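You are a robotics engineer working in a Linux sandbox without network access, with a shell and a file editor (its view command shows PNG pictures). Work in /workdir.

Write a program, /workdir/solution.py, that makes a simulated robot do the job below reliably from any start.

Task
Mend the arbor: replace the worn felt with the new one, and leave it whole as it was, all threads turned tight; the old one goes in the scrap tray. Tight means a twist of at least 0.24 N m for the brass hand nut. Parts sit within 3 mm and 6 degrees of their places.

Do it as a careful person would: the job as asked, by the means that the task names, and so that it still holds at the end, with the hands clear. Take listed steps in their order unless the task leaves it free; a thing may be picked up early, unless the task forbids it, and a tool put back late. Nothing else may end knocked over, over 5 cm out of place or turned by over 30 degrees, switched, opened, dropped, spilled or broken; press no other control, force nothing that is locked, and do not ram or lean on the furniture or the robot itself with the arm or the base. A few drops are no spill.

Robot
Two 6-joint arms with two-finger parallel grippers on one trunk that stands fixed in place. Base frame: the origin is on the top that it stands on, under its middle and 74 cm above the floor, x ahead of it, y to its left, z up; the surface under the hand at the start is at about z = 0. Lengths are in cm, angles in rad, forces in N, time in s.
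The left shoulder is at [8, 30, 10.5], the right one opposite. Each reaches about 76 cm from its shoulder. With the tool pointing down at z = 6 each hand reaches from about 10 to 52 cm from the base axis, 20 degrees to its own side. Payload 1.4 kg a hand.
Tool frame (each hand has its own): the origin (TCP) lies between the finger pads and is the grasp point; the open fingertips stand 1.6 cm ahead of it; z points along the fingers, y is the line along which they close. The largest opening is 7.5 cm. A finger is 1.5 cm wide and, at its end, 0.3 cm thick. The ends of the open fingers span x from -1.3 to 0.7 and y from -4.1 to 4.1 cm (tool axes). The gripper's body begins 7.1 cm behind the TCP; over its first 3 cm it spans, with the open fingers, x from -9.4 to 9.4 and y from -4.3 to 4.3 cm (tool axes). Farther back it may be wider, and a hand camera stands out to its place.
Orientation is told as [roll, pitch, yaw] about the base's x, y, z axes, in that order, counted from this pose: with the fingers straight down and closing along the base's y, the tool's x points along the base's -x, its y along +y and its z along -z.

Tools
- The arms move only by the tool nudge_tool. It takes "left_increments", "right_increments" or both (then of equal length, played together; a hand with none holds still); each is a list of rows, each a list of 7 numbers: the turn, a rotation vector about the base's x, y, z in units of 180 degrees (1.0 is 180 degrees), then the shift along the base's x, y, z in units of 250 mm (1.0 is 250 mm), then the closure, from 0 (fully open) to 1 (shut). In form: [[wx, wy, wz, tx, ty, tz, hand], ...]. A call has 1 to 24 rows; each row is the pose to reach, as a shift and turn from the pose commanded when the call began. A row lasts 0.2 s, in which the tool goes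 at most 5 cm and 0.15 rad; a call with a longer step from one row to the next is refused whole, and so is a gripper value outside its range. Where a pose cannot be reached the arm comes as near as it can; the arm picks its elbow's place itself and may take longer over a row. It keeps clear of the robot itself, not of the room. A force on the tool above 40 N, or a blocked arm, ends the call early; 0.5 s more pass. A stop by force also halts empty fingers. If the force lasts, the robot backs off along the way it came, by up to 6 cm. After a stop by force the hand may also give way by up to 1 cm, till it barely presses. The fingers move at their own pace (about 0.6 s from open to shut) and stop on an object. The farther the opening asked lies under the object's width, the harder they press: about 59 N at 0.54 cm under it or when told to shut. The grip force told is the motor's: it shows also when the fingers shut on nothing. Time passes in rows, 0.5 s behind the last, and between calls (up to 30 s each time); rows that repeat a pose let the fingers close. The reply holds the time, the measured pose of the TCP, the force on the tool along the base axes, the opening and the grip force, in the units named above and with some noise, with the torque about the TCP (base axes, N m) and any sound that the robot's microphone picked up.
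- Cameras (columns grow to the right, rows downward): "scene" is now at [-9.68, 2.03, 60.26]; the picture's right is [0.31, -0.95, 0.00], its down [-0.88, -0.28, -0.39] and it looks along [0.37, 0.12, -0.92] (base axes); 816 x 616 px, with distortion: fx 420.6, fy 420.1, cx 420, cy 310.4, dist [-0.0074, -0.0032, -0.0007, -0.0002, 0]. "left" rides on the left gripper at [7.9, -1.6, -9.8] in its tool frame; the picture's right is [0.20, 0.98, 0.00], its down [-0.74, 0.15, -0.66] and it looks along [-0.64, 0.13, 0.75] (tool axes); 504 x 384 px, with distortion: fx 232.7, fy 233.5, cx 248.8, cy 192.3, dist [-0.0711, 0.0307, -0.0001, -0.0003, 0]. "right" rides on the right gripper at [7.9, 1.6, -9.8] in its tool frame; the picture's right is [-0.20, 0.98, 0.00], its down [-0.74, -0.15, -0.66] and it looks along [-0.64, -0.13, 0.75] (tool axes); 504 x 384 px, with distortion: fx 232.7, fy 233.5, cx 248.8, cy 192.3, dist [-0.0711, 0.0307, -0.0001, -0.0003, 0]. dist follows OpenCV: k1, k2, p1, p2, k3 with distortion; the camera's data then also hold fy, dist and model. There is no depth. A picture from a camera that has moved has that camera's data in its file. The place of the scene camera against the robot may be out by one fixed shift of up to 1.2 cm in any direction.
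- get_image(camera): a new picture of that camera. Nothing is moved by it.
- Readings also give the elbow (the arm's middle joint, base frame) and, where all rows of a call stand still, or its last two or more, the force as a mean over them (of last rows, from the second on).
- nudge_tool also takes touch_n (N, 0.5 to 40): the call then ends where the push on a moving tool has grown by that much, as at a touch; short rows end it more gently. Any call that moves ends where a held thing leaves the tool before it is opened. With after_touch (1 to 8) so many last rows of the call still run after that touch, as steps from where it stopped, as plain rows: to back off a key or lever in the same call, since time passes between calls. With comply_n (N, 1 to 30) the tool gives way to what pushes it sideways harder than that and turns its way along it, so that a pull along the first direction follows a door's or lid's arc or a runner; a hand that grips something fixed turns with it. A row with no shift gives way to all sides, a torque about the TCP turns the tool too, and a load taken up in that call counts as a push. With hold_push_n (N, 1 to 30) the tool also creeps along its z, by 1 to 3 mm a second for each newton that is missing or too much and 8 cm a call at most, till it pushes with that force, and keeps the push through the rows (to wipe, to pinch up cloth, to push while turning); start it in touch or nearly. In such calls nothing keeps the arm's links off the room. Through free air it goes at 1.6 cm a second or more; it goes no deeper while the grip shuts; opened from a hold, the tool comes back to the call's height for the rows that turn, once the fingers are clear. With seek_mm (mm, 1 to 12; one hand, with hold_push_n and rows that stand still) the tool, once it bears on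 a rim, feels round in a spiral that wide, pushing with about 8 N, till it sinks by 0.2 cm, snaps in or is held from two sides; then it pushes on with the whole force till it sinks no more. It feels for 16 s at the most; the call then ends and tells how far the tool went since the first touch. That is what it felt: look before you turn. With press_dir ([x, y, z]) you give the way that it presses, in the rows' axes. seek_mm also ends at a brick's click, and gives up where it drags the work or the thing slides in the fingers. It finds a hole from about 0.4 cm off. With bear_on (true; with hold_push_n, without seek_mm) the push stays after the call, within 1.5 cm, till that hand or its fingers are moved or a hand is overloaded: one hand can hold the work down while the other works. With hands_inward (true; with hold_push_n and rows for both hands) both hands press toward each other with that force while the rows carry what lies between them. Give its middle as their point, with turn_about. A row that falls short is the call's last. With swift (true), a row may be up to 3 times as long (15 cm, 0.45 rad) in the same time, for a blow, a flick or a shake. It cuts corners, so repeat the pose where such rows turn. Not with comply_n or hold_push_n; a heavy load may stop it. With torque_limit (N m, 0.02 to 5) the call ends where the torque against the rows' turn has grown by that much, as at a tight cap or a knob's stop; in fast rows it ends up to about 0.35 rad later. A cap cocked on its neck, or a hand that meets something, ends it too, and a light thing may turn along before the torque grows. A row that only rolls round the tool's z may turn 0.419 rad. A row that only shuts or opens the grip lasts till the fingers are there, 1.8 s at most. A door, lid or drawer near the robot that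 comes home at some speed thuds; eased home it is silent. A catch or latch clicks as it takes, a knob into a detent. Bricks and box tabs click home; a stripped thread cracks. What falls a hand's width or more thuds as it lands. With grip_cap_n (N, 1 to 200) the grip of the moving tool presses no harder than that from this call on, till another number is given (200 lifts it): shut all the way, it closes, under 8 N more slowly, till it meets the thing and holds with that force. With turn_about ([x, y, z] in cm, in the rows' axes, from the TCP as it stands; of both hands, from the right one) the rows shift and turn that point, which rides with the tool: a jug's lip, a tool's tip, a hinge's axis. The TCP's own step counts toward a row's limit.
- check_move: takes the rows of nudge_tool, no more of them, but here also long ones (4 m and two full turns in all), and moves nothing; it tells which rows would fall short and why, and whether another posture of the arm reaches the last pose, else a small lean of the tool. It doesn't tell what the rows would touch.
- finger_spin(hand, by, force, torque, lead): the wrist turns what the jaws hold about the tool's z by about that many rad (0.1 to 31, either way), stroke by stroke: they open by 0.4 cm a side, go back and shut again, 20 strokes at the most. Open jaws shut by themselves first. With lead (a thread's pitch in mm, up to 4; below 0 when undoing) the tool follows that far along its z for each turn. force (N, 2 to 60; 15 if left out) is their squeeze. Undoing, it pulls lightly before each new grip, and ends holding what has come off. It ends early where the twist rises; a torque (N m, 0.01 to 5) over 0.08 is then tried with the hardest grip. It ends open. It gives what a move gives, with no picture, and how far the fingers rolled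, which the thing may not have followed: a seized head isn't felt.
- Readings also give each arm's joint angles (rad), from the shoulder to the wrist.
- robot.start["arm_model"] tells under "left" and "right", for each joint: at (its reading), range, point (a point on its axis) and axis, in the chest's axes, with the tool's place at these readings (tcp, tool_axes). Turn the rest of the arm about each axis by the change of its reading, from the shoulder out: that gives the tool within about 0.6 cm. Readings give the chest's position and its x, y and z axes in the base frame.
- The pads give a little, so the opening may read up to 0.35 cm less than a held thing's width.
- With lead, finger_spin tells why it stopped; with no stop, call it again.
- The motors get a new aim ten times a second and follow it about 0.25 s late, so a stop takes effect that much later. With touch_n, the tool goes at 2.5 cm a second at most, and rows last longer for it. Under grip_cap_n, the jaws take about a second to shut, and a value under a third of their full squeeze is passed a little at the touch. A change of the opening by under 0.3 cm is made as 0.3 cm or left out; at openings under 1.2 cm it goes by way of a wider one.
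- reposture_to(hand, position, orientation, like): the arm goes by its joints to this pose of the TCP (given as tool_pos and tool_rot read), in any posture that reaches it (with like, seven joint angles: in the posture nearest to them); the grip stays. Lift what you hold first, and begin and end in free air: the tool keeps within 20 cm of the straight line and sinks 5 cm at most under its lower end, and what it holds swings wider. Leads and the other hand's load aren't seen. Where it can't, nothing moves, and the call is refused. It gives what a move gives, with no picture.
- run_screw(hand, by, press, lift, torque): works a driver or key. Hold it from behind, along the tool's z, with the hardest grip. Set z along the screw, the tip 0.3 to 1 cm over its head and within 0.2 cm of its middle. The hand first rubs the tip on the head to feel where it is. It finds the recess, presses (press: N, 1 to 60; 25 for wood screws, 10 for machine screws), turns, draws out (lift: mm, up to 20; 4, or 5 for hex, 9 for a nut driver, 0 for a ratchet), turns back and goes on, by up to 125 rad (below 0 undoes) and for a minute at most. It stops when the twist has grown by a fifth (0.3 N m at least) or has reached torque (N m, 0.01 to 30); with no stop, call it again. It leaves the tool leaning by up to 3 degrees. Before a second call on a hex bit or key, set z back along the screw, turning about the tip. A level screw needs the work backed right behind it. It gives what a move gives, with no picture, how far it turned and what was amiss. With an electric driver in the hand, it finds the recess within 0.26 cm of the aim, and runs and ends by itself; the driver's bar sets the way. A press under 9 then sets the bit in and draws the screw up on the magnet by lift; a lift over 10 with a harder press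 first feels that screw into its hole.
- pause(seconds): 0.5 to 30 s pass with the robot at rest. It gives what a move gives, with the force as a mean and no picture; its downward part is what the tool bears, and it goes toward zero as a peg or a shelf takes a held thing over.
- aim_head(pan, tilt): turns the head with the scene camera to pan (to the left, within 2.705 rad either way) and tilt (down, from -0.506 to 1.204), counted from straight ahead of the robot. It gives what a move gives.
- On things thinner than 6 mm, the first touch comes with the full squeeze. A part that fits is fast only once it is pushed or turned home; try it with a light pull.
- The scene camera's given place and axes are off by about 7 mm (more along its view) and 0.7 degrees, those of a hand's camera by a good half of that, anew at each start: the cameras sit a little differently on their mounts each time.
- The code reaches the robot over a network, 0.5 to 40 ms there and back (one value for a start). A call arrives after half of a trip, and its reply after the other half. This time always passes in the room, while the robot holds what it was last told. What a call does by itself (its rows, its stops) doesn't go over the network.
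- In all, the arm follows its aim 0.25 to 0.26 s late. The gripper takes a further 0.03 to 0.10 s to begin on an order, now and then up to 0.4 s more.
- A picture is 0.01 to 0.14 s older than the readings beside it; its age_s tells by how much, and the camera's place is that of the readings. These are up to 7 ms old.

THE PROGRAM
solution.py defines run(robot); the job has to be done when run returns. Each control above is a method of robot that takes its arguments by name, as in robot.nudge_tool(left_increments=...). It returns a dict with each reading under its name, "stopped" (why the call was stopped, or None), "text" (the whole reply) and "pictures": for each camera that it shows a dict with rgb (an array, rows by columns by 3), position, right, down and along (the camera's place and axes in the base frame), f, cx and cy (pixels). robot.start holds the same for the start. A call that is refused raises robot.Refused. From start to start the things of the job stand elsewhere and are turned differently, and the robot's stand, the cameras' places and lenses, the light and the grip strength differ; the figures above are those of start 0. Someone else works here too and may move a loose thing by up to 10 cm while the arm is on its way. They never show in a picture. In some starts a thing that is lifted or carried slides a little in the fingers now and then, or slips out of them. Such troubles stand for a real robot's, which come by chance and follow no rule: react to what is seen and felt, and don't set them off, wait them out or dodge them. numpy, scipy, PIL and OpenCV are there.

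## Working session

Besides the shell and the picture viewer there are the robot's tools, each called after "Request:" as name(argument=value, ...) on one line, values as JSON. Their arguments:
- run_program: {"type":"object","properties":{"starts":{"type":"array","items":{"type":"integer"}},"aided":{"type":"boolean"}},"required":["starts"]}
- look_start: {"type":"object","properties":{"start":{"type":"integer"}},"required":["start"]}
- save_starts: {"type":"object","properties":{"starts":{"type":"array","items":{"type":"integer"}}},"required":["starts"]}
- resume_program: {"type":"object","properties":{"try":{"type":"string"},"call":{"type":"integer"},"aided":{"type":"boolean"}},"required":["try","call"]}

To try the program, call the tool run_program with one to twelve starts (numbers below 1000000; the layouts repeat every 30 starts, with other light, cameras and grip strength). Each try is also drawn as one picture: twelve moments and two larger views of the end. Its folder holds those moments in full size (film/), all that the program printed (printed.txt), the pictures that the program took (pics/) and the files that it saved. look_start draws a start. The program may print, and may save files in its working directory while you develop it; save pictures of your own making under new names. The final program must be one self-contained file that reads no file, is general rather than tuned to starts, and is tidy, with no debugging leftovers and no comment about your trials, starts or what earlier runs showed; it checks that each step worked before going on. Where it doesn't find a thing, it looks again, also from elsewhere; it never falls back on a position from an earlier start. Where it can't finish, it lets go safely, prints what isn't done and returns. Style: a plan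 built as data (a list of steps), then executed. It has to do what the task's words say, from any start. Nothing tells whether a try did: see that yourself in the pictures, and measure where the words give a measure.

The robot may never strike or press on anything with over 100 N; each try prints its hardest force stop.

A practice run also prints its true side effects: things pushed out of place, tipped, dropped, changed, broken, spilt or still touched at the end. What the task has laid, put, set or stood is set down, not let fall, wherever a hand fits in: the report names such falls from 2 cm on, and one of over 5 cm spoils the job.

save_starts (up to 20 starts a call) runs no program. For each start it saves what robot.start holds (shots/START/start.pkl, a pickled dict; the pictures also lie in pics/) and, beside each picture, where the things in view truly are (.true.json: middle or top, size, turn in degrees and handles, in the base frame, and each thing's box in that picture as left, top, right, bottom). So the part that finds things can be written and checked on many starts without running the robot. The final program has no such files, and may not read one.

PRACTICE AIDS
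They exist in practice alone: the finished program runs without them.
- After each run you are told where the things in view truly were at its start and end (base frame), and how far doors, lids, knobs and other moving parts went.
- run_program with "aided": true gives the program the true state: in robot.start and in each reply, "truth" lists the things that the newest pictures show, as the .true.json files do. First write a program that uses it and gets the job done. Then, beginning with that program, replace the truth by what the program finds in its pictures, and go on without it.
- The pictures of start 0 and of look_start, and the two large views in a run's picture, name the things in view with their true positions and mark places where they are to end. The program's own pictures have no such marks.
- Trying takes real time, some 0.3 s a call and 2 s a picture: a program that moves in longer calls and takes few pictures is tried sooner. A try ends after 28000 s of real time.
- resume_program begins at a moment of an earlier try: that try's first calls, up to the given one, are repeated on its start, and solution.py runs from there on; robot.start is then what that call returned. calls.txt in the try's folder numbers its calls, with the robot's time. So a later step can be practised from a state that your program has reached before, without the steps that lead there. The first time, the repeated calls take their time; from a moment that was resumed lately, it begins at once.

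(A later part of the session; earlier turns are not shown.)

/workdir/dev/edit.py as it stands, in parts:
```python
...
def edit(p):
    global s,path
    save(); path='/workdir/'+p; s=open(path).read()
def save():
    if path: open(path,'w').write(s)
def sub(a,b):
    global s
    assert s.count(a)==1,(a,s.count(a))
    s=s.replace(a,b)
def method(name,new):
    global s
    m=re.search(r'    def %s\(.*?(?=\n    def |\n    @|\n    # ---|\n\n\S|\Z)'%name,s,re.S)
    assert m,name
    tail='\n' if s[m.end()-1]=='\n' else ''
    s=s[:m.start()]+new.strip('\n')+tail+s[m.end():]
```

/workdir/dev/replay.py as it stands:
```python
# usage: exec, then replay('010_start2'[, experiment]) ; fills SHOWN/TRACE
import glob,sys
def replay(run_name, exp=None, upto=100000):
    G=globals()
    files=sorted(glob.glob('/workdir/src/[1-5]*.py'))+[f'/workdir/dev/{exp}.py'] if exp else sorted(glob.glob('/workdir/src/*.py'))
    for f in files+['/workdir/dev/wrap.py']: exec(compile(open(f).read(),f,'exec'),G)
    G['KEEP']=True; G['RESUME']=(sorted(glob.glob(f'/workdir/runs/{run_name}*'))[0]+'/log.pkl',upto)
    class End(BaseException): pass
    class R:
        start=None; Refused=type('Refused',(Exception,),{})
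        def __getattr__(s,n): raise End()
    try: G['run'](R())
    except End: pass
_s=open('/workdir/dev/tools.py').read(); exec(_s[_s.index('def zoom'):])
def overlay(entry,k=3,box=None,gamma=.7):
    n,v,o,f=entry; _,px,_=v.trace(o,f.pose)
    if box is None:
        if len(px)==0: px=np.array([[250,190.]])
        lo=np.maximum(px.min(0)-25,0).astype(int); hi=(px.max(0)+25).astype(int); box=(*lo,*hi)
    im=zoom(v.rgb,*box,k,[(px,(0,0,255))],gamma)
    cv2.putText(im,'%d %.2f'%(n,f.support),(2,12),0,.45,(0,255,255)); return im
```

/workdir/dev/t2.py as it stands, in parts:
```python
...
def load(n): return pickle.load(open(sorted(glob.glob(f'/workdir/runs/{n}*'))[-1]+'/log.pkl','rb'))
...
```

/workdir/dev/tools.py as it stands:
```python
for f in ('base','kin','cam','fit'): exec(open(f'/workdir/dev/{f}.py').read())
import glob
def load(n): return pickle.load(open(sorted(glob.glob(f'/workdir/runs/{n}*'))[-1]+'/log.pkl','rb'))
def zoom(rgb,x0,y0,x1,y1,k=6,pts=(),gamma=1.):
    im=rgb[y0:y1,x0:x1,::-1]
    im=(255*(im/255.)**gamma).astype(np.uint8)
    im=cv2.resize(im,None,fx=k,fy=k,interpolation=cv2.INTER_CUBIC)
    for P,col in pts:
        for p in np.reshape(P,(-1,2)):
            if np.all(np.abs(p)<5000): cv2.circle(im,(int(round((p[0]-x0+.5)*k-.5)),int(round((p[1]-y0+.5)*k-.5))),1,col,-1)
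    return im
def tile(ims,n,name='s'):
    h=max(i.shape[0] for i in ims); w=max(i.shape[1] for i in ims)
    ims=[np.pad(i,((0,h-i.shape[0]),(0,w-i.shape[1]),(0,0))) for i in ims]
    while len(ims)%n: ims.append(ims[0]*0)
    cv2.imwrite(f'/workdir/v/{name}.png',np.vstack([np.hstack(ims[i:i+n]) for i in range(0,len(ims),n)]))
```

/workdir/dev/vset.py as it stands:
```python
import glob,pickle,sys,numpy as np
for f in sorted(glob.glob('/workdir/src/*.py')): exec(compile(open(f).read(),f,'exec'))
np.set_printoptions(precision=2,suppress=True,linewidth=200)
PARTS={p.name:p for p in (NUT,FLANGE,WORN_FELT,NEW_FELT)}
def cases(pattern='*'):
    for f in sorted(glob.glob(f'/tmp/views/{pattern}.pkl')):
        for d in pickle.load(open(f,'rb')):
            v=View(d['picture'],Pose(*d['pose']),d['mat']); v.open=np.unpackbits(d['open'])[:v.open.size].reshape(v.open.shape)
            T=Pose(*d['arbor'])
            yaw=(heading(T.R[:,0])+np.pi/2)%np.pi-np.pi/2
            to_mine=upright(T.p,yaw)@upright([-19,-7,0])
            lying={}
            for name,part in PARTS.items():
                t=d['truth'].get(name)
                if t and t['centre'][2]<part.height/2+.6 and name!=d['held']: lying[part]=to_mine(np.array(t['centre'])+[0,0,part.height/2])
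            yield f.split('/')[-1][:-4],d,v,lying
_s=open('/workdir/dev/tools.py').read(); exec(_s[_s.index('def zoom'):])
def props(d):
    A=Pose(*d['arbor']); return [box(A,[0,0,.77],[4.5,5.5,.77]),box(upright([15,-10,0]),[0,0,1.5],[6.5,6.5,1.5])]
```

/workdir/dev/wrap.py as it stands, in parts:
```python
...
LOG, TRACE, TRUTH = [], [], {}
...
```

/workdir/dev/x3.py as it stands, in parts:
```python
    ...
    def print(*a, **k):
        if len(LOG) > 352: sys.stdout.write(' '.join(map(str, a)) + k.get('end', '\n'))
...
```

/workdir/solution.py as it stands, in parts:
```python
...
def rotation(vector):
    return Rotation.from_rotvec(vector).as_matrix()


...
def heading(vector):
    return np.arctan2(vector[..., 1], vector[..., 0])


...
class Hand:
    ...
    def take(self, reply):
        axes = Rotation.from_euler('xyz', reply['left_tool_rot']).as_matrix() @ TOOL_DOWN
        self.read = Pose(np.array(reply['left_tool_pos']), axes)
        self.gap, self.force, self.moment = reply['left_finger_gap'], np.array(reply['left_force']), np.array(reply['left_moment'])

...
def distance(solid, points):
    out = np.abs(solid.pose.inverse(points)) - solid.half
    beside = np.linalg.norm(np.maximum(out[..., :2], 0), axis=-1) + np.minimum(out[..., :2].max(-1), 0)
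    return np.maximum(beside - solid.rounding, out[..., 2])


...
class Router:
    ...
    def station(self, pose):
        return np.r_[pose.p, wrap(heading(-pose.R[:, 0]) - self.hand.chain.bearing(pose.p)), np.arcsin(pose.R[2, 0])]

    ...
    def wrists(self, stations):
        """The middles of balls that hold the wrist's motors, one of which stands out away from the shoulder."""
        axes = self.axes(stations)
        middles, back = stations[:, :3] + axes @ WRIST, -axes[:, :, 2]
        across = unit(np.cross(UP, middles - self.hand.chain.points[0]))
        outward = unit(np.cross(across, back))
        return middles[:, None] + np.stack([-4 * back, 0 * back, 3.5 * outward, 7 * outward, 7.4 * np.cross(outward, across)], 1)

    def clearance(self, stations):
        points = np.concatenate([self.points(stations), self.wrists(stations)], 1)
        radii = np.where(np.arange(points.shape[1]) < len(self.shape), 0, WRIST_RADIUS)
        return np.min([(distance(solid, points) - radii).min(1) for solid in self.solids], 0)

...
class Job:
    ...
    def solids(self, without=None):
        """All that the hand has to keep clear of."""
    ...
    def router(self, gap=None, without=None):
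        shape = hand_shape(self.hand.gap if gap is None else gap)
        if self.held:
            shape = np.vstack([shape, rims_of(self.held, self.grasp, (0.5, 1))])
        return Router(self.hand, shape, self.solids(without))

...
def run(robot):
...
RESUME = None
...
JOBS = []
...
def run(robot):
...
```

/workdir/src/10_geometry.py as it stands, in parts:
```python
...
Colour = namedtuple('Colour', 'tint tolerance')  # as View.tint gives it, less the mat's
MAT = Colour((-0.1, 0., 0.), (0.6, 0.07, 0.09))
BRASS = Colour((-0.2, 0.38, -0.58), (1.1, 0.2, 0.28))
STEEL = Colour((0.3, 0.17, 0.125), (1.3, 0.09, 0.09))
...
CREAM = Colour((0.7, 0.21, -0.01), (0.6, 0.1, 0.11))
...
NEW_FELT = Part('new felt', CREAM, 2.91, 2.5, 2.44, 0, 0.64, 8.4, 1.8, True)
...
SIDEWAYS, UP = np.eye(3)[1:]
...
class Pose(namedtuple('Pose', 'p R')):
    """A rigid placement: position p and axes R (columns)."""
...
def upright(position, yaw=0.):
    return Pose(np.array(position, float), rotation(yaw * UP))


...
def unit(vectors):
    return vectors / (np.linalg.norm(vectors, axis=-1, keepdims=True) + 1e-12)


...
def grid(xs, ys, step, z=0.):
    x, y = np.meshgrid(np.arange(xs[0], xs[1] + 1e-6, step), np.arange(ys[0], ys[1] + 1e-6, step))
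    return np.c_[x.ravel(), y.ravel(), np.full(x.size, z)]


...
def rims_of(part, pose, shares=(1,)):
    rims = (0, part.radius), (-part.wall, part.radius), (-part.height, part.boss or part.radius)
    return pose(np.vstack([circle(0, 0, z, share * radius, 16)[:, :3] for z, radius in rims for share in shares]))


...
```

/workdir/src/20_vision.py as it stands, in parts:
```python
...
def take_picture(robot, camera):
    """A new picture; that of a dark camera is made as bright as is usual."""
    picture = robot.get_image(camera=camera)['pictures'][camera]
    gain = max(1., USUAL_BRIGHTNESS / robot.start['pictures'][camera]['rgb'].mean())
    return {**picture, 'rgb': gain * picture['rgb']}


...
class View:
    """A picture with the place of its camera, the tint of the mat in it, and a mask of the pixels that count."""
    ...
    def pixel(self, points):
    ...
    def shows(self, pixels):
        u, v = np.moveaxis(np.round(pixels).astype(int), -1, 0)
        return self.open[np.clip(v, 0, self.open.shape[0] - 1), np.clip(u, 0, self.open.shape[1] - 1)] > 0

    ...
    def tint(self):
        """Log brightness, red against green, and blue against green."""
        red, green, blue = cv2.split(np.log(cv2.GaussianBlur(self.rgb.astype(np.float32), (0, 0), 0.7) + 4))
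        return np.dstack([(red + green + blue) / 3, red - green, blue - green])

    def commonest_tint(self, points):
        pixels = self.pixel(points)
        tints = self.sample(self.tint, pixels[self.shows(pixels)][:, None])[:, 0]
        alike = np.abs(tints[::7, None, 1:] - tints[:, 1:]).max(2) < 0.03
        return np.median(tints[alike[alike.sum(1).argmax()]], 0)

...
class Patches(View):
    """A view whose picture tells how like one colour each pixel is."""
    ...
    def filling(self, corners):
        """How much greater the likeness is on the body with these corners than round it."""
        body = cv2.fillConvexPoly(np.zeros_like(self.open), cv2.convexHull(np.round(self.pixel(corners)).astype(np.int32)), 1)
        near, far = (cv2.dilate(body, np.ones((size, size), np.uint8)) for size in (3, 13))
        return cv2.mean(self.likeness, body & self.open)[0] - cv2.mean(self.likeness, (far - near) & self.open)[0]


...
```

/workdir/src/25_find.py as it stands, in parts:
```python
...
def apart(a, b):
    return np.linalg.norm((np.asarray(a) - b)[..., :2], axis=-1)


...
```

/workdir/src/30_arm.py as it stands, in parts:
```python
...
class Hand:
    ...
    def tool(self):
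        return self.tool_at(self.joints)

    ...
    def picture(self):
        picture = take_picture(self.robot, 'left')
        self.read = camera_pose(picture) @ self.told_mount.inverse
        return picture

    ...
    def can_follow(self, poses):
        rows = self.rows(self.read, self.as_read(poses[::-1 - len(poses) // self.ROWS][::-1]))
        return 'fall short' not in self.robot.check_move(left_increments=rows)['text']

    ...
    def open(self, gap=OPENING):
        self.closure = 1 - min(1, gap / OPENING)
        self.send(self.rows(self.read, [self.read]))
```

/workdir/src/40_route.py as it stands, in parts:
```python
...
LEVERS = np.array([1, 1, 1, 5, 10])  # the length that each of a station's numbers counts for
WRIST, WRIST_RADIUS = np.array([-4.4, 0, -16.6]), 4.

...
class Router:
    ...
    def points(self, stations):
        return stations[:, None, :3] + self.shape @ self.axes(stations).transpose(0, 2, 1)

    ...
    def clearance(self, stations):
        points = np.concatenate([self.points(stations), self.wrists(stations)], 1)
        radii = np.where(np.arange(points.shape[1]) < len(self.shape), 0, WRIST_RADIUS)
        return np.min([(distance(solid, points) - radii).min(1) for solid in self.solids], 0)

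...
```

```bash
cd /workdir; cat dev/gather.py; ls /tmp/views | wc -l; ls /tmp/views | tr '\n' ' '; du -sh /tmp/views; df -h /tmp /workdir | tail -2
```

```text
# gather views + truth from aided runs -> /tmp/views/RUN.pkl
import sys,os,pickle,glob
exec(open('/workdir/dev/replay.py').read())
name=sys.argv[1]
import numpy as np
G=globals()
exec(compile(open(f'/workdir/runs/{name}/solution.py').read(),'sol','exec'),G); UNDO=False
KEEP=True; RESUME=(f'/workdir/runs/{name}/log.pkl',100000)
OUT=[]
def note(view,cam):
    job=JOBS[0]
    if view.mat is None or job.arbor is None or job.leaflet is None: return
    v=copy(view); v.open=view.open.copy(); job.cover_known(v)
    tr={t['name']:t for t in LOG[-1][2].get('truth',[])}
    OUT.append(dict(n=len(LOG)-1,cam=cam,picture=v.picture,pose=tuple(v.pose),mat=v.mat,open=np.packbits(v.open),truth=tr,arbor=tuple(job.arbor),held=job.held and job.held.name,loose={p.name:getattr(x,'p',x) for p,x in job.loose.items()}, tool=tuple(job.hand.tool), mount=tuple(job.hand.mount), gap=job.hand.gap, grasp=job.grasp and tuple(job.grasp)))
_look=Hand.look
def look(self):
    v=_look(self); note(v,'left'); return v
Hand.look=look
_ov=Job.overview
def ov(self):
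    v=_ov(self); note(v,'scene'); return v
Job.overview=ov
class End(BaseException): pass
class R:
    start=None; Refused=type('Refused',(Exception,),{})
    def __getattr__(s,n): raise End()
try: run(R())
except End: pass
os.makedirs('/tmp/views',exist_ok=True)
pickle.dump(OUT,open(f'/tmp/views/{name}.pkl','wb')); print(name,len(OUT))
36
027_start0.pkl 027_start1.pkl 027_start10.pkl 027_start3.pkl 027_start4.pkl 027_start7.pkl 027_start8.pkl 027_start9.pkl 036_start11.pkl 036_start12.pkl 036_start13.pkl 036_start14.pkl 036_start15.pkl 036_start16.pkl 036_start17.pkl 036_start18.pkl 036_start19.pkl 036_start2.pkl 036_start5.pkl 036_start6.pkl 037_start17.pkl 037_start20.pkl 037_start23.pkl 039_start13.pkl 039_start17.pkl 039_start19.pkl 039_start20.pkl 039_start22.pkl 039_start23.pkl 039_start24.pkl 039_start26.pkl 039_start27.pkl 039_start29.pkl 039_start3.pkl 039_start8.pkl 041_start20.pkl 1.5G	/tmp/views
/dev/vda        252G   16G   66G  19% /
/dev/vda        252G   16G   66G  19% /
```

```bash
cd /workdir; (ls runs | grep "^056\|^057" | grep -v 2009 | xargs -P 2 -n 1 timeout 500 python3 dev/gather.py 2>&1 | grep "^05") 
```

```text
056_start1013 84
056_start1004 76
056_start1030 80
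056_start1038 77
056_start1032 136
056_start1045 87
056_start1047 82
056_start1048 81
057_start1002 99
057_start1032 120
057_start2000 94
057_start2001 91
057_start2002 82
057_start2004 91
057_start2003 60
057_start2006 77
057_start2005 86
057_start2007 90
057_start2008 87
```

```bash
cd /workdir; cat > /tmp/ts.py <<'E'
exec(open('/workdir/dev/vset.py').read())
import collections
S=collections.defaultdict(list)
for run_,d,v,lying in cases('*'):
    if d['cam']!='left': continue
    for part,pose in d['loose'].items():
        part=PARTS[part]
        if part not in lying or apart(lying[part],pose)>1: continue
        t=d['truth'][part.name]
        if t['tilt']>5: continue
        if np.linalg.norm(v.pose.p-pose)>24: continue
        P=upright(pose); rims=rims_of(part,P)
        if v.shows(v.pixel(rims)).mean()<.95: continue
        body=cv2.fillConvexPoly(np.zeros_like(v.open), cv2.convexHull(np.round(v.pixel(rims)).astype(np.int32)), 1)
        body=cv2.erode(body,np.ones((5,5),np.uint8))>0
        S[part.name,run_].append(np.r_[np.median(v.tint[body]-v.mat,0),Patches(v,part.colour).filling(rims)])
for part in PARTS:
    rows=[(r,np.median(x,0),np.min(np.array(x)[:,3])) for (p,r),x in S.items() if p==part]
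    A=np.array([r[1] for r in rows]); print(part,PARTS[part].colour,len(rows)); print(np.percentile(A,[0,10,50,90,100],axis=0).T)
    for r in sorted(rows,key=lambda r:r[1][3])[:4]: print('   ',*r)
E
python3 /tmp/ts.py
```

```text
brass hand nut Colour(tint=(-0.2, 0.38, -0.58), tolerance=(1.1, 0.2, 0.28)) 53
[[-0.84 -0.5  -0.31 -0.07  0.1 ]
 [ 0.33  0.35  0.36  0.37  0.44]
 [-0.85 -0.65 -0.61 -0.58 -0.56]
 [ 0.45  0.72  0.78  0.82  0.83]]
    057_start1032 [-0.26  0.44 -0.85  0.45] 0.28278247
    036_start17 [-0.31  0.33 -0.58  0.55] 0.54242235
    037_start17 [-0.15  0.37 -0.6   0.58] 0.55411834
    056_start1032 [-0.35  0.4  -0.72  0.71] 0.5846192
steel flange Colour(tint=(0.3, 0.17, 0.125), tolerance=(1.3, 0.09, 0.09)) 52
[[-0.54 -0.39 -0.16  0.28  0.67]
 [ 0.15  0.16  0.17  0.18  0.22]
 [ 0.08  0.1   0.11  0.12  0.14]
 [ 0.45  0.69  0.75  0.79  0.83]]
    037_start20 [0.22 0.17 0.12 0.45] -0.009250734
    057_start1032 [-0.34  0.22  0.12  0.59] 0.571764
    027_start8 [0.28 0.16 0.12 0.6 ] 0.18660314
    056_start1032 [-0.45  0.17  0.1   0.63] 0.5951742
worn felt Colour(tint=(-0.95, 0.22, 0.0), tolerance=(0.8, 0.12, 0.12)) 52
[[-1.06 -0.81 -0.63 -0.45 -0.3 ]
 [ 0.21  0.21  0.22  0.23  0.31]
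 [-0.04 -0.    0.01  0.02  0.02]
 [ 0.42  0.59  0.75  0.85  0.9 ]]
    057_start1032 [-0.95  0.31 -0.04  0.42] 0.42381006
    036_start18 [-0.44  0.23 -0.    0.54] 0.5366986
    027_start10 [-0.74  0.22  0.    0.57] 0.5652486
    036_start11 [-0.52  0.23  0.01  0.58] 0.58257645
new felt Colour(tint=(0.7, 0.21, -0.01), tolerance=(0.6, 0.1, 0.11)) 54
[[ 0.24  0.43  0.58  0.81  0.88]
 [ 0.19  0.2   0.21  0.21  0.26]
 [-0.03 -0.02 -0.01 -0.    0.01]
 [ 0.4   0.67  0.82  0.94  0.96]]
    057_start2005 [ 0.54  0.21 -0.02  0.4 ] 0.29065654
    036_start17 [ 0.6   0.2  -0.01  0.63] 0.6348459
    041_start20 [ 0.88  0.19 -0.01  0.65] 0.5136651
    027_start7 [ 0.51  0.21 -0.02  0.66] 0.49673033
```

```bash
cd /workdir; cat > /tmp/e.py <<'E'
exec(open('/workdir/dev/edit.py').read())
edit('src/20_vision.py')
sub("""    return {**picture, 'rgb': gain * picture['rgb']}""","""    return {**picture, 'rgb': gain * picture['rgb'], 'gain': gain}""")
sub("""        red, green, blue = cv2.split(np.log(cv2.GaussianBlur(self.rgb.astype(np.float32), (0, 0), 0.7) + 4))
""","""        smooth = cv2.GaussianBlur(self.rgb.astype(np.float32), (0, 0), 0.7)
        red, green, blue = cv2.split(np.log(smooth + np.float32(4 * self.picture['gain'])))
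""")
save()
edit('src/10_geometry.py')
sub("BRASS = Colour((-0.2, 0.38, -0.58), (1.1, 0.2, 0.28))","BRASS = Colour((-0.2, 0.38, -0.68), (1.1, 0.2, 0.38))")
save()
E
python3 /tmp/e.py
python3 - <<'E'
import re
s=open('/workdir/dev/vset.py').read()
if 'GAINS' not in s:
    s=s.replace("        for d in pickle.load(open(f,'rb')):\n","""        GAINS={}; name=f.split('/')[-1][:-4]
        if name>='056':
            st=pickle.load(open(f'/workdir/runs/{name}/log.pkl','rb'))[0][2]['pictures']; GAINS={c:max(1,80/st[c]['rgb'].mean()) for c in st}
        for d in pickle.load(open(f,'rb')):
            g=d['picture']['gain']=GAINS.get(d['cam'],1)
            if d['picture']['rgb'].dtype==np.uint8: d['picture']['rgb']=g*d['picture']['rgb']
            if g>1 and d['cam']=='left':
                if 'mat' not in GAINS:
                    v=View(d['picture'],Pose(*d['pose'])); v.open=np.unpackbits(d['open'])[:v.open.size].reshape(v.open.shape); GAINS['mat']=v.commonest_tint(grid((0,40),(-20,30),1.))
                d['mat']=GAINS['mat']
""")
    open('/workdir/dev/vset.py','w').write(s)
E
python3 /tmp/ts.py > /tmp/ts.out & python3 /tmp/b3.py '0[234]*' | tail -12; wait; cat /tmp/ts.out
```

```text
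WRONG 037_start17 154 left worn felt 13 vis0.7 (array([-0.71,  1.36,  0.01]), array([ 0.06, -0.22,  0.97]))
WRONG 037_start17 180 left worn felt 13 vis0.7 (array([-0.7 ,  1.41,  0.02]), array([ 0.08, -0.2 ,  0.98]))
WRONG 039_start20 96 scene brass hand nut 180 vis1.0 (array([0.28, 0.67, 0.21]), array([-0.,  0.,  1.]))
WRONG 041_start20 145 left brass hand nut 90 vis0.8 (array([ 0.36,  0.48, -1.11]), array([ 0., -0., -1.]))
[(('br0', 'hid'), 6), (('br0', 'ok'), 368), (('br180', 'WRONG'), 1), (('br180', 'ok'), 18), (('br90', 'WRONG'), 1), (('br90', 'ok'), 23), (('wo0', 'WRONG'), 2), (('wo0', 'hid'), 2), (('wo0', 'ok'), 15)] [0.11 0.4  1.98]
brass hand nut Colour(tint=(-0.2, 0.38, -0.68), tolerance=(1.1, 0.2, 0.38)) 53
[[-0.84 -0.5  -0.3  -0.07  0.1 ]
 [ 0.33  0.35  0.36  0.37  0.39]
 [-0.73 -0.65 -0.61 -0.58 -0.56]
 [ 0.59  0.74  0.8   0.83  0.84]]
    036_start17 [-0.31  0.33 -0.58  0.59] 0.57859623
    037_start17 [-0.15  0.37 -0.6   0.61] 0.5846784
    057_start1002 [-0.01  0.35 -0.59  0.73] 0.65499717
    056_start1047 [-0.14  0.35 -0.59  0.73] 0.52521926
steel flange Colour(tint=(0.3, 0.17, 0.125), tolerance=(1.3, 0.09, 0.09)) 52
[[-0.54 -0.39 -0.16  0.28  0.67]
 [ 0.15  0.16  0.17  0.18  0.19]
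 [ 0.08  0.1   0.11  0.12  0.14]
 [ 0.45  0.69  0.75  0.79  0.83]]
    037_start20 [0.22 0.17 0.12 0.45] -0.009250734
    027_start8 [0.28 0.16 0.12 0.6 ] 0.18660314
    056_start1032 [-0.51  0.17  0.1   0.62] 0.5843899
    036_start14 [0.43 0.16 0.11 0.64] 0.52421814
worn felt Colour(tint=(-0.95, 0.22, 0.0), tolerance=(0.8, 0.12, 0.12)) 52
[[-1.11 -0.81 -0.62 -0.45 -0.3 ]
 [ 0.19  0.21  0.22  0.23  0.26]
 [-0.02 -0.    0.01  0.02  0.02]
 [ 0.54  0.59  0.75  0.85  0.9 ]]
    036_start18 [-0.44  0.23 -0.    0.54] 0.5366986
    027_start10 [-0.74  0.22  0.    0.57] 0.5652486
    036_start11 [-0.52  0.23  0.01  0.58] 0.58257645
    027_start9 [-0.3   0.22  0.02  0.59] 0.5854266
new felt Colour(tint=(0.7, 0.21, -0.01), tolerance=(0.6, 0.1, 0.11)) 54
[[ 0.24  0.43  0.58  0.81  0.88]
 [ 0.19  0.2   0.21  0.21  0.22]
 [-0.03 -0.02 -0.01 -0.    0.  ]
 [ 0.4   0.67  0.82  0.94  0.96]]
    057_start2005 [ 0.54  0.21 -0.02  0.4 ] 0.29065654
    036_start17 [ 0.6   0.2  -0.01  0.63] 0.6348459
    041_start20 [ 0.88  0.19 -0.01  0.65] 0.5136651
    027_start7 [ 0.51  0.21 -0.02  0.66] 0.49673033
```

```bash
cd /workdir; cat > /tmp/o3.py <<'E'
exec(open('/workdir/dev/vset.py').read())
ims=[]
for run_,d,v,lying in cases('057_start2005'):
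    if d['cam']!='left' or NEW_FELT not in lying or 'new felt' not in d['loose']: continue
    pose=d['loose']['new felt']; rims=rims_of(NEW_FELT,upright(pose))
    if np.linalg.norm(v.pose.p-pose)>24 or v.shows(v.pixel(rims)).mean()<.95: continue
    P=Patches(v,CREAM); print(d['n'],P.filling(rims),pose,lying[NEW_FELT])
    ims.append(np.vstack([np.clip(v.rgb,0,255)[...,::-1],P.rgb]).astype(np.uint8))
cv2.imwrite('/tmp/o1.png',np.hstack(ims[-3:]))
E
python3 /tmp/o3.py; n=$(grep -n "TROUBLE" runs/057_start2009/trace.txt | head -1 | cut -d: -f1); sed -n "$((n-3)),$((n+200))p" runs/057_start2009/trace.txt | grep -v "come_above array\| n[0-9]* d .*Mz [-0-9.]* gap [0-9.]*$" | cut -c1-170 | head -90
```

```text
114 0.4374911974688629 [16.72 24.06  2.51] [17.08 24.35  2.55]
135 0.3844672481510952 [16.72 24.06  2.51] [17.08 24.35  2.55]
137 0.29065652834495737 [16.72 24.06  2.51] [17.08 24.35  2.55]
139 0.3024218476615302 [16.72 24.06  2.51] [17.08 24.35  2.55]
143 0.37858607224819163 [16.72 24.06  2.51] [17.08 24.35  2.55]
172 0.4161125315187302 [16.72 24.06  2.51] [17.08 24.35  2.55]
174 0.843312575619922 [16.71 24.93  2.59] [17.08 24.35  2.55]
176 0.8665400700577107 [16.59 24.92  2.64] [17.08 24.35  2.55]
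come_over array 0.00 array
   #93 t189 n13 d [ 2.97 13.3  -9.94] w-0.73 -> [20.51 11.54 16.56] yaw0.607 F [-0.1, 0.2, 0.2] Mz 0.01 gap 0.0 stopped in row 5 (left hand): the held thing left the tool
   TROUBLE in come_above the part slipped out of the fingers []
recover . brass hand nut
on_spindle brass hand nut
 travel (19.13,6.97,17.10,0)
   #97 pic left [('brass', [40.1, 45.2, 1.0], 180)]
   arbor [-0.11  0.17 -0.04] tilt[ 0.2 -0.1] [(0.94, 144)] tool [19.3   7.2  17.18]
  gauge -1.00 (0.14, 64) of 6
  #98 pic left
on_spindle = False
 #99 pic left
 #100 pic scene
 find brass hand nut None [(0.9, 97), (0.88, 40), (0.83, 109)] 154
 #102 pic left
 #104 pic left
 #107 pic left
 #108 pic scene
 find brass hand nut None [(0.89, 102), (0.83, 109), (0.75, 28)] 134
 #110 pic left
 #112 pic left
 #115 pic left
 #116 pic scene
 find brass hand nut None [(0.83, 108), (0.73, 37), (0.68, 22)] 116
 #118 pic left
 find brass hand nut None [(0.41, 86), (0.39, 113), (0.38, 91)] 40
 #120 pic left []
 find brass hand nut None [(0.66, 109), (0.65, 110), (0.56, 96)] 98
 #122 pic left [('steel', [19.0, 7.0, 11.5], 0), ('worn ', [19.0, 7.0, 9.7], 0)]
 #123 pic scene
 find brass hand nut None [(0.51, 134), (0.49, 132), (0.36, 128)] 78
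 #125 pic left
 #127 pic left
 find brass hand nut [38.95 43.33  0.69] axis[ 0. -0. -1.] [(0.68, 96), (0.64, 103), (0.55, 74)] 40
pick_up brass hand nut
 come_to_pick brass hand nut
    TROUBLE in come_above the hand cannot get down there []
recover . brass hand nut
 #130 pic left
 find brass hand nut [39.16 43.45  0.69] axis[ 0.  0. -1.] [(0.66, 96), (0.65, 102), (0.57, 76)] 40
pick_up brass hand nut
 come_to_pick brass hand nut
    TROUBLE in come_above the hand cannot get down there []
recover . brass hand nut
 #133 pic left
 find brass hand nut [39.19 43.53  0.69] axis[ 0.  0. -1.] [(0.59, 96), (0.59, 79), (0.59, 75)] 40
pick_up brass hand nut
 come_to_pick brass hand nut
    TROUBLE in come_above the hand cannot get down there []
recover . brass hand nut
 #136 pic left
 find brass hand nut [39.19 43.46  0.69] axis[ 0.  0. -1.] [(0.6, 96), (0.57, 102), (0.55, 76)] 40
pick_up brass hand nut
 come_to_pick brass hand nut
    TROUBLE in come_above the hand cannot get down there []
recover . brass hand nut
 #139 pic left
 find brass hand nut [38.72 42.7   1.29] axis[-0. -0.  1.] [(0.64, 106), (0.57, 82), (0.57, 79)] 40
pick_up brass hand nut
 come_to_pick brass hand nut
    TROUBLE in come_above the hand cannot get down there []
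recover . brass hand nut
 #142 pic left
 find brass hand nut [38.87 42.57  1.34] axis[-0. -0.  1.] [(0.62, 101), (0.57, 79), (0.56, 95)] 40
pick_up brass hand nut
 come_to_pick brass hand nut
    TROUBLE in come_above the hand cannot get down there []
recover . brass hand nut
 #145 pic left
 find brass hand nut [38.8  42.56  1.34] axis[-0. -0.  1.] [(0.69, 102), (0.56, 78), (0.52, 91)] 40
pick_up brass hand nut
 come_to_pick brass hand nut
    TROUBLE in come_above the hand cannot get down there []
recover . brass hand nut
 #148 pic left
 find brass hand nut [38.88 42.6   1.31] axis[-0. -0.  1.] [(0.67, 100), (0.56, 77), (0.55, 76)] 40
pick_up brass hand nut
 come_to_pick brass hand nut
    TROUBLE in come_above the hand cannot get down there []
recover . brass hand nut
 #151 pic left
 find brass hand nut [38.84 42.62  1.34] axis[-0. -0.  1.] [(0.65, 101), (0.56, 75), (0.51, 77)] 40
pick_up brass hand nut
 come_to_pick brass hand nut
    TROUBLE in come_above the hand cannot get down there []
recover . brass hand nut
 #154 pic left
 find brass hand nut [38.78 42.64  1.34] axis[-0. -0.  1.] [(0.7, 102), (0.54, 93), (0.53, 76)] 40
pick_up brass hand nut
 come_to_pick brass hand nut
```

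View /tmp/o1.png

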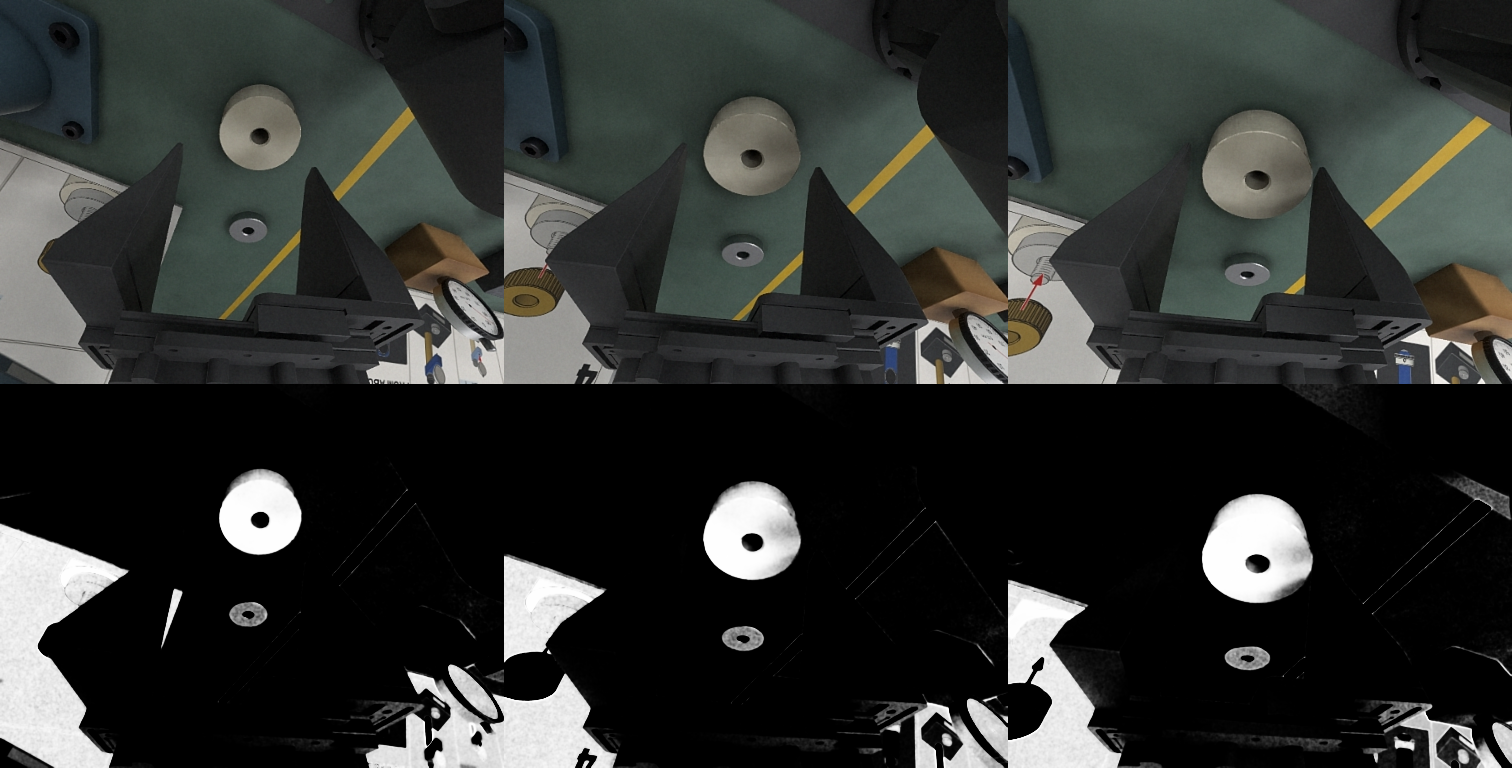

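```bash
cd /workdir; sed -n '/#154 pic/,$p' runs/057_start2009/trace.txt | grep -v "come_above array" | cut -c1-190 | head -70
```

```text
 #154 pic left
 find brass hand nut [38.78 42.64  1.34] axis[-0. -0.  1.] [(0.7, 102), (0.54, 93), (0.53, 76)] 40
pick_up brass hand nut
  #155 t361 n1 d [0. 0. 0.] w0.00 -> [ 13.55 -11.97  17.47] yaw0.133 F [0.6, -1.2, 0.0] Mz -0.01 gap 5.38
 come_to_pick brass hand nut
    TROUBLE in come_above the hand cannot get down there []
recover . brass hand nut
  #156 t374 n1 d [0. 0. 0.] w0.00 -> [ 13.55 -11.97  17.46] yaw0.133 F [-0.3, 0.6, -0.5] Mz 0.01 gap 7.49
 #157 pic left
 find brass hand nut [38.79 42.47  1.35] axis[-0. -0.  1.] [(0.66, 98), (0.61, 79), (0.55, 95)] 40
pick_up brass hand nut
  #158 t375 n1 d [0. 0. 0.] w0.00 -> [ 13.55 -11.97  17.46] yaw0.133 F [-0.2, 0.9, -0.1] Mz -0.02 gap 5.38
 come_to_pick brass hand nut
    #160 t393 n24 d [20.74 47.78 -3.89] w0.10 -> [34.27 35.7  13.59] yaw0.236 F [0.8, 0.5, 1.6] Mz 0.08 gap 5.38
    #161 t396 n13 d [ 5.53  5.22 -6.58] w-0.99 -> [41.06 41.46  6.57] yaw-0.719 F [3.2, 1.0, -0.6] Mz -0.02 gap 5.38 the left forearm leant on something, up to 9 N
  come_above = .
 come_to_pick = ([39.41 41.89  2.58 -1.12  0.7 ],0.80)
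   #162 pic left
   TROUBLE in steer the brass hand nut is not where it should be [(0.18, 76), (0.2, 70), (0.16, 118)]
recover . brass hand nut
  #163 t397 n1 d [0. 0. 0.] w0.00 -> [41.1  41.35  6.53] yaw-0.723 F [-2.8, 1.2, -1.6] Mz -0.01 gap 7.49
  #164 t398 n1 d [-0.02 -0.    0.59] w-0.00 -> [41.2  41.32  6.61] yaw-0.721 F [-9.7, 1.7, -2.9] Mz -0.03 gap 7.49
 #165 pic left
 find brass hand nut None [(0.37, 70), (0.33, 63), (0.33, 55)] 20
 #166 pic scene
 find brass hand nut None [(0.83, 124), (0.73, 37), (0.7, 60)] 114
 #167 pic scene
 find brass hand nut None [(0.98, 85), (0.83, 122), (0.75, 85)] 114
 #168 pic scene
 find brass hand nut None [(0.83, 125), (0.72, 46), (0.68, 53)] 114
 #169 pic scene
 find brass hand nut None [(0.96, 51), (0.93, 43), (0.83, 123)] 114
 #170 pic scene
 find brass hand nut None [(0.83, 124), (0.74, 35), (0.62, 52)] 114
 #171 pic scene
 find brass hand nut None [(0.92, 93), (0.83, 125), (0.78, 37)] 114
 #173 pic scene
 find brass hand nut None [(0.84, 102), (0.67, 51), (0.63, 101)] 38
 #175 pic scene
 find brass hand nut None [(0.87, 109), (0.67, 94), (0.59, 54)] 38
 #177 pic scene
 find brass hand nut None [(0.96, 69), (0.93, 44), (0.83, 126)] 96
 #179 pic scene
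 find brass hand nut None [(0.81, 115), (0.76, 29), (0.74, 38)] 116
on_spindle brass hand nut
 travel (19.13,6.97,17.10,0)
   TROUBLE in travel there is no clear way []
recover . brass hand nut
  #180 t475 n1 d [0. 0. 0.] w0.00 -> [41.29 41.26  6.66] yaw-0.723 F [-2.1, 1.1, -2.3] Mz -0.02 gap 7.49
  #181 t476 n1 d [-0.01 -0.    0.47] w-0.00 -> [41.07 41.27  6.84] yaw-0.726 F [8.6, 0.7, -1.1] Mz 0.0 gap 7.49
 #182 pic left
 find brass hand nut None [(0.33, 63), (0.31, 95), (0.3, 69)] 20
 #183 pic scene
 find brass hand nut None [(0.81, 113), (0.65, 40), (0.63, 30)] 116
 #184 pic scene
 find brass hand nut None [(0.8, 117), (0.74, 42), (0.74, 27)] 116
 #185 pic scene
 find brass hand nut None [(0.97, 58), (0.91, 33), (0.81, 116)] 134
 #186 pic scene
 find brass hand nut None [(0.97, 61), (0.81, 116), (0.8, 55)] 134
 #187 pic scene
 find brass hand nut None [(0.97, 61), (0.83, 53), (0.81, 115)] 134
 #188 pic scene
 find brass hand nut None [(0.97, 62), (0.81, 116), (0.8, 56)] 134
 #190 pic scene
 find brass hand nut None [(0.87, 99), (0.73, 45), (0.7, 91)] 38
 #192 pic scene
 find brass hand nut None [(0.84, 131), (0.73, 44), (0.69, 36)] 78
 #194 pic scene
 find brass hand nut None [(0.84, 128), (0.81, 42), (0.75, 60)] 96
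```

View /workdir/runs/057_start2009/film.png

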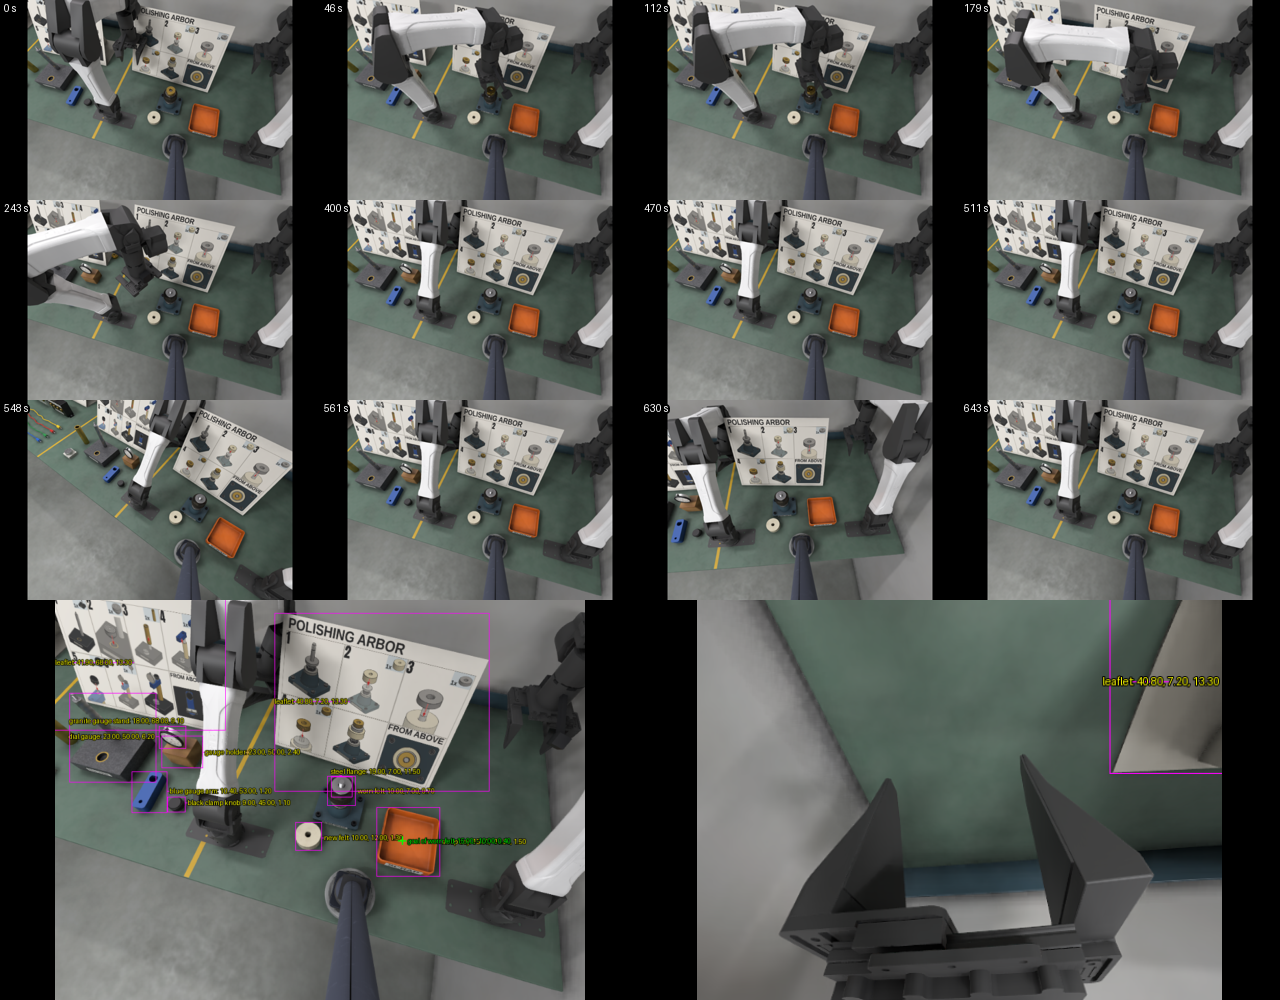

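```bash
cd /workdir; python3 - <<'E'
import json,glob,collections,numpy as np
S=collections.defaultdict(list)
fs=sorted(glob.glob('shots/*/pics/*scene*.true.json'))
print(len(fs))
for f in fs:
    d=json.load(open(f)); d=d if isinstance(d,list) else d.get('things',d)
    for t in d:
        c=t.get('centre') or t.get('top')
        if c and c[1]>33 or t['name']=='leaflet': S[t['name']+(' own' if c[1]<33 else '')].append([*c,*t.get('size',[0,0,0]),t.get('yaw',0)])
for k,v in S.items():
    v=np.array(v,float); print(k,len(v),v.min(0).round(1).tolist(),v.max(0).round(1).tolist())
E
tail -5 runs/057_start2009/calls.txt | cut -c1-200
```

```text
100
leaflet own 100 [34.1, -5.1, 13.3, 42.0, 19.3, 26.5, -110.0] [45.7, 18.0, 13.3, 42.0, 19.3, 26.5, -72.0]
dial gauge 47 [23.0, 50.0, 6.2, 5.6, 1.9, 10.7, -90.0] [23.0, 50.0, 6.2, 5.6, 1.9, 10.7, -90.0]
gauge holder 100 [23.0, 50.0, 2.4, 7.0, 6.0, 4.8, -90.0] [23.0, 50.0, 2.4, 7.0, 6.0, 4.8, -90.0]
black clamp knob 100 [9.0, 45.0, 1.1, 3.4, 3.4, 2.2, 90.0] [9.0, 45.0, 1.1, 3.4, 3.4, 2.2, 90.0]
leaflet 100 [41.9, 68.0, 13.3, 42.0, 19.3, 26.5, -90.0] [41.9, 68.0, 13.3, 42.0, 19.3, 26.5, -90.0]
blue gauge arm 99 [10.4, 53.0, 1.2, 3.4, 10.0, 2.4, -86.0] [10.4, 53.0, 1.2, 3.4, 10.0, 2.4, -86.0]
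granite gauge stand 78 [18.0, 68.0, 9.1, 15.0, 13.0, 18.2, -90.0] [18.0, 68.0, 9.1, 15.0, 13.0, 18.2, -90.0]
209 635.2 s aim_head
210 635.3 s get_image
211 638.3 s aim_head
212 638.3 s get_image
213 643.4 s nudge_tool
```

```bash
cd /workdir; cat > /tmp/o4.py <<'E'
exec(open('/workdir/dev/replay.py').read())
import os,shutil
G=globals()
exec(compile(open('/workdir/runs/057_start2009/solution.py').read(),'sol','exec'),G)
KEEP=True; RESUME=('/workdir/runs/057_start2009/log.pkl',20)
class End(BaseException): pass
class R:
    start=None; Refused=type('Refused',(Exception,),{})
    def __getattr__(s,n): raise End()
try: run(R())
except End: pass
job=JOBS[0]; L=pickle.load(open(RESUME[0],'rb')); ch=job.hand.chain
print(ch.points,ch.axes, job.leaflet.p, heading(job.leaflet.R[:,0]))
for t in L[0][2]['truth']:
    if t['name']=='leaflet': print(t['centre'],t['yaw'])
for n in (0,160,161):
    r=L[n][2]; job.hand.take(r); a=job.hand.joints
    shift,Rm=np.zeros(3),np.eye(3); pts=[]
    for point,axis,angle in zip(ch.points,ch.axes,(a[0]-ch.rest)):
        pts.append(Rm@point+shift); Rm=Rm@rotation(angle*axis); shift=pts[-1]-Rm@point
    pts=np.array(pts); print(n,r['left_tool_pos'],r['left_elbow'],a); print(pts)
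    seg=np.linspace(pts[2],pts[3],8); print('forearm to leaflet',np.min([distance(s,seg) for s in job.solids()[2:4]],0))
    ro=job.router(); st=ro.station(job.hand.tool)[None]; print(ro.wrists(st)[0], ro.clearance(st))
E
python3 /tmp/o4.py
```

```text
calls 21 real 6 cpu 7 troubles []
[[ 6.   30.02  6.42]
 [ 8.   30.   10.51]
 [10.12 29.99 36.83]
 [35.31 29.8  35.49]
 [39.17 29.77 28.05]
 [35.18 29.78 24.56]] [[ 0.    0.   -1.  ]
 [ 0.01  1.    0.  ]
 [ 0.01  1.    0.  ]
 [ 0.01  1.    0.  ]
 [ 1.   -0.01 -0.01]
 [ 0.01  0.01  1.  ]] [32.71 10.89  0.  ] -0.05997777234816421
[41.5, 10.4, 13.3] -94.0
[41.9, 68.0, 13.3] -90.0
0 [30.63, 29.69, 11.51] [10.1, 30.01, 36.8] [[0.01 0.08 1.79 1.29 1.56 0.01]]
[[ 6.   30.02  6.42]
 [ 8.   30.   10.51]
 [10.08 29.99 36.83]
 [35.27 29.8  35.5 ]
 [39.14 29.77 28.06]
 [35.15 29.78 24.57]]
forearm to leaflet [37.05 33.76 30.46 27.17 23.88 20.59 17.3  14.01]
[[35.83 30.63 23.61]
 [36.22 30.64 27.59]
 [39.7  30.71 27.25]
 [43.18 30.78 26.91]
 [36.94 30.65 34.96]] [-0.87]
160 [34.27, 35.7, 13.59] [11.89, 31.31, 36.61] [[-0.21  0.15  1.61  1.3   1.55  0.02]]
[[ 6.   30.02  6.42]
 [ 7.96 30.44 10.51]
 [11.91 31.3  36.6 ]
 [36.53 36.61 37.9 ]
 [40.97 37.57 30.85]
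 [37.42 36.74 27.  ]]
forearm to leaflet [35.39 32.38 29.37 26.38 23.42 20.53 17.72 15.06]
[[38.22 37.28 25.92]
 [38.24 37.29 29.92]
 [41.66 38.06 29.9 ]
 [45.07 38.83 29.88]
 [38.28 37.3  37.32]] [1.44]
161 [41.06, 41.46, 6.57] [25.82, 30.7, 30.02] [[-0.03  0.74  1.25  1.45  2.05 -0.72]]
[[ 6.   30.02  6.42]
 [ 8.   30.08 10.51]
 [25.83 30.69 29.97]
 [50.65 31.54 25.52]
 [52.25 31.59 17.29]
 [47.51 33.06 15.45]]
forearm to leaflet [19.96 16.52 13.08  9.65  6.21  2.77  0.05  1.94]
[[48.99 34.96 14.68]
 [50.7  33.44 17.96]
 [53.84 33.68 16.44]
 [56.99 33.93 14.91]
 [53.92 33.69 24.62]] [0.68]
```

```bash
cd /workdir; cat > /tmp/e.py <<'E'
exec(open('/workdir/dev/edit.py').read())
edit('src/40_route.py')
method('wrists', '''    def arm_balls(self, stations):
        """The middles of balls that hold the wrist's motors, one of which stands out away from the shoulder, and the forearm."""
        axes, shoulder = self.axes(stations), self.hand.chain.points[0]
        wrists, back = stations[:, :3] + axes @ WRIST, -axes[:, :, 2]
        across = unit(np.cross(UP, wrists - shoulder))
        outward = unit(np.cross(across, back))
        tops = wrists + 7.4 * np.cross(outward, across)
        half = (tops - shoulder) / 2
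        bend = np.sqrt(np.maximum(0, LINK_LENGTH ** 2 - (half ** 2).sum(1, keepdims=True)))
        forearm = bend * unit(np.cross(half, across)) - half
        motors = [wrists + offset for offset in (-4 * back, 0, 3.5 * outward, 7 * outward)]
        return np.stack(motors + [tops + share * forearm for share in (0, 0.25, 0.5)], 1)
''')
sub("self.wrists(stations)","self.arm_balls(stations)")
sub("0, WRIST_RADIUS)","0, ARM_RADIUS)")
sub("WRIST, WRIST_RADIUS = np.array([-4.4, 0, -16.6]), 4.","WRIST = np.array([-4.4, 0, -16.6])\nARM_RADIUS, LINK_LENGTH = 4., 28.5  # each of the two long links, with its share of the offsets")
save()
E
python3 /tmp/e.py
cat > /tmp/o5.py <<'E'
exec(open('/workdir/dev/replay.py').read())
replay('057_start2009',upto=20)
job=JOBS[0]; L=pickle.load(open(RESUME[0],'rb')); ch=job.hand.chain
err=[]
for n,(name,kw,r) in enumerate(L):
    if name!='nudge_tool': continue
    job.hand.take(r); a=job.hand.joints
    shift,Rm=np.zeros(3),np.eye(3); pts=[]
    for point,axis,angle in zip(ch.points,ch.axes,(a[0]+job.hand.joint_offsets-ch.rest)):
        pts.append(Rm@point+shift); Rm=Rm@rotation(angle*axis); shift=pts[-1]-Rm@point
    pts=np.array(pts); ro=job.router(); st=ro.station(job.hand.tool)[None]; b=ro.arm_balls(st)[0][-3:]
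    u=unit(pts[2]-pts[3]); off=(b-pts[3])-np.outer((b-pts[3])@u,u); err.append(np.linalg.norm(off,axis=1))
    if n in (160,161,93,110,127): print(n,job.hand.tool.p,off[:,2],(b-pts[3])@u,ro.clearance(st))
print(np.percentile(err,[50,90,100],axis=0))
E
python3 /tmp/o5.py
```

```text
calls 21 real 6 cpu 7 troubles []
93 [20.82 13.32 16.1 ] [ 0.1  -0.34 -0.79] [-0.48  6.62 13.72] [3.6]
160 [33.9  36.13 13.35] [ 0.13 -0.39 -0.91] [-1.39  5.72 12.83] [1.44]
161 [40.91 42.15  6.86] [ 0.69 -0.13 -0.96] [-3.05  4.02 11.08] [-2.24]
[[1.41 1.1  1.07]
 [1.47 1.18 1.21]
 [2.34 1.91 1.87]]
```

```bash
cd /workdir; cat > /tmp/cmp.py <<'E'
import sys
exec(open('/workdir/dev/replay.py').read())
import io,contextlib
with contextlib.redirect_stdout(io.StringIO()): replay(sys.argv[1])
old=pickle.load(open(RESUME[0],'rb')); bad=[]
for n,(a,b) in enumerate(zip(old,LOG)):
    if a[0]=='nudge_tool':
        ra,rb=np.array(a[1]['left_increments']),np.array(b[1]['left_increments'])
        if ra.shape!=rb.shape or np.abs(ra-rb).max()>0.01: bad.append((n,len(ra),len(rb)))
print(sys.argv[1],len(old),len(LOG),bad[:8],[l[-100:] for l in TRACE if 'Traceback' in l])
E
(for r in 057_start2000 057_start2001 057_start2002 057_start2004 057_start2005 057_start2006 057_start2007 057_start2008 057_start1002; do echo $r; done) | xargs -P 2 -n 1 python3 /tmp/cmp.py
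```

```text
057_start2001 381 381 [] []
057_start2000 386 386 [] []
057_start2002 363 363 [] []
057_start2004 390 390 [] []
057_start2005 370 370 [] []
057_start2006 339 339 [] []
057_start2007 373 373 [] []
057_start2008 365 365 [] []
057_start1002 408 173 [(168, 13, 13), (170, 4, 11), (172, 1, 12)] ["len(LOG)][2]\n           ^^^^^^^^^^^^^^^^^^^^^^^^^^\nAssertionError: (173, 'get_image', 'nudge_tool')\n"]
```

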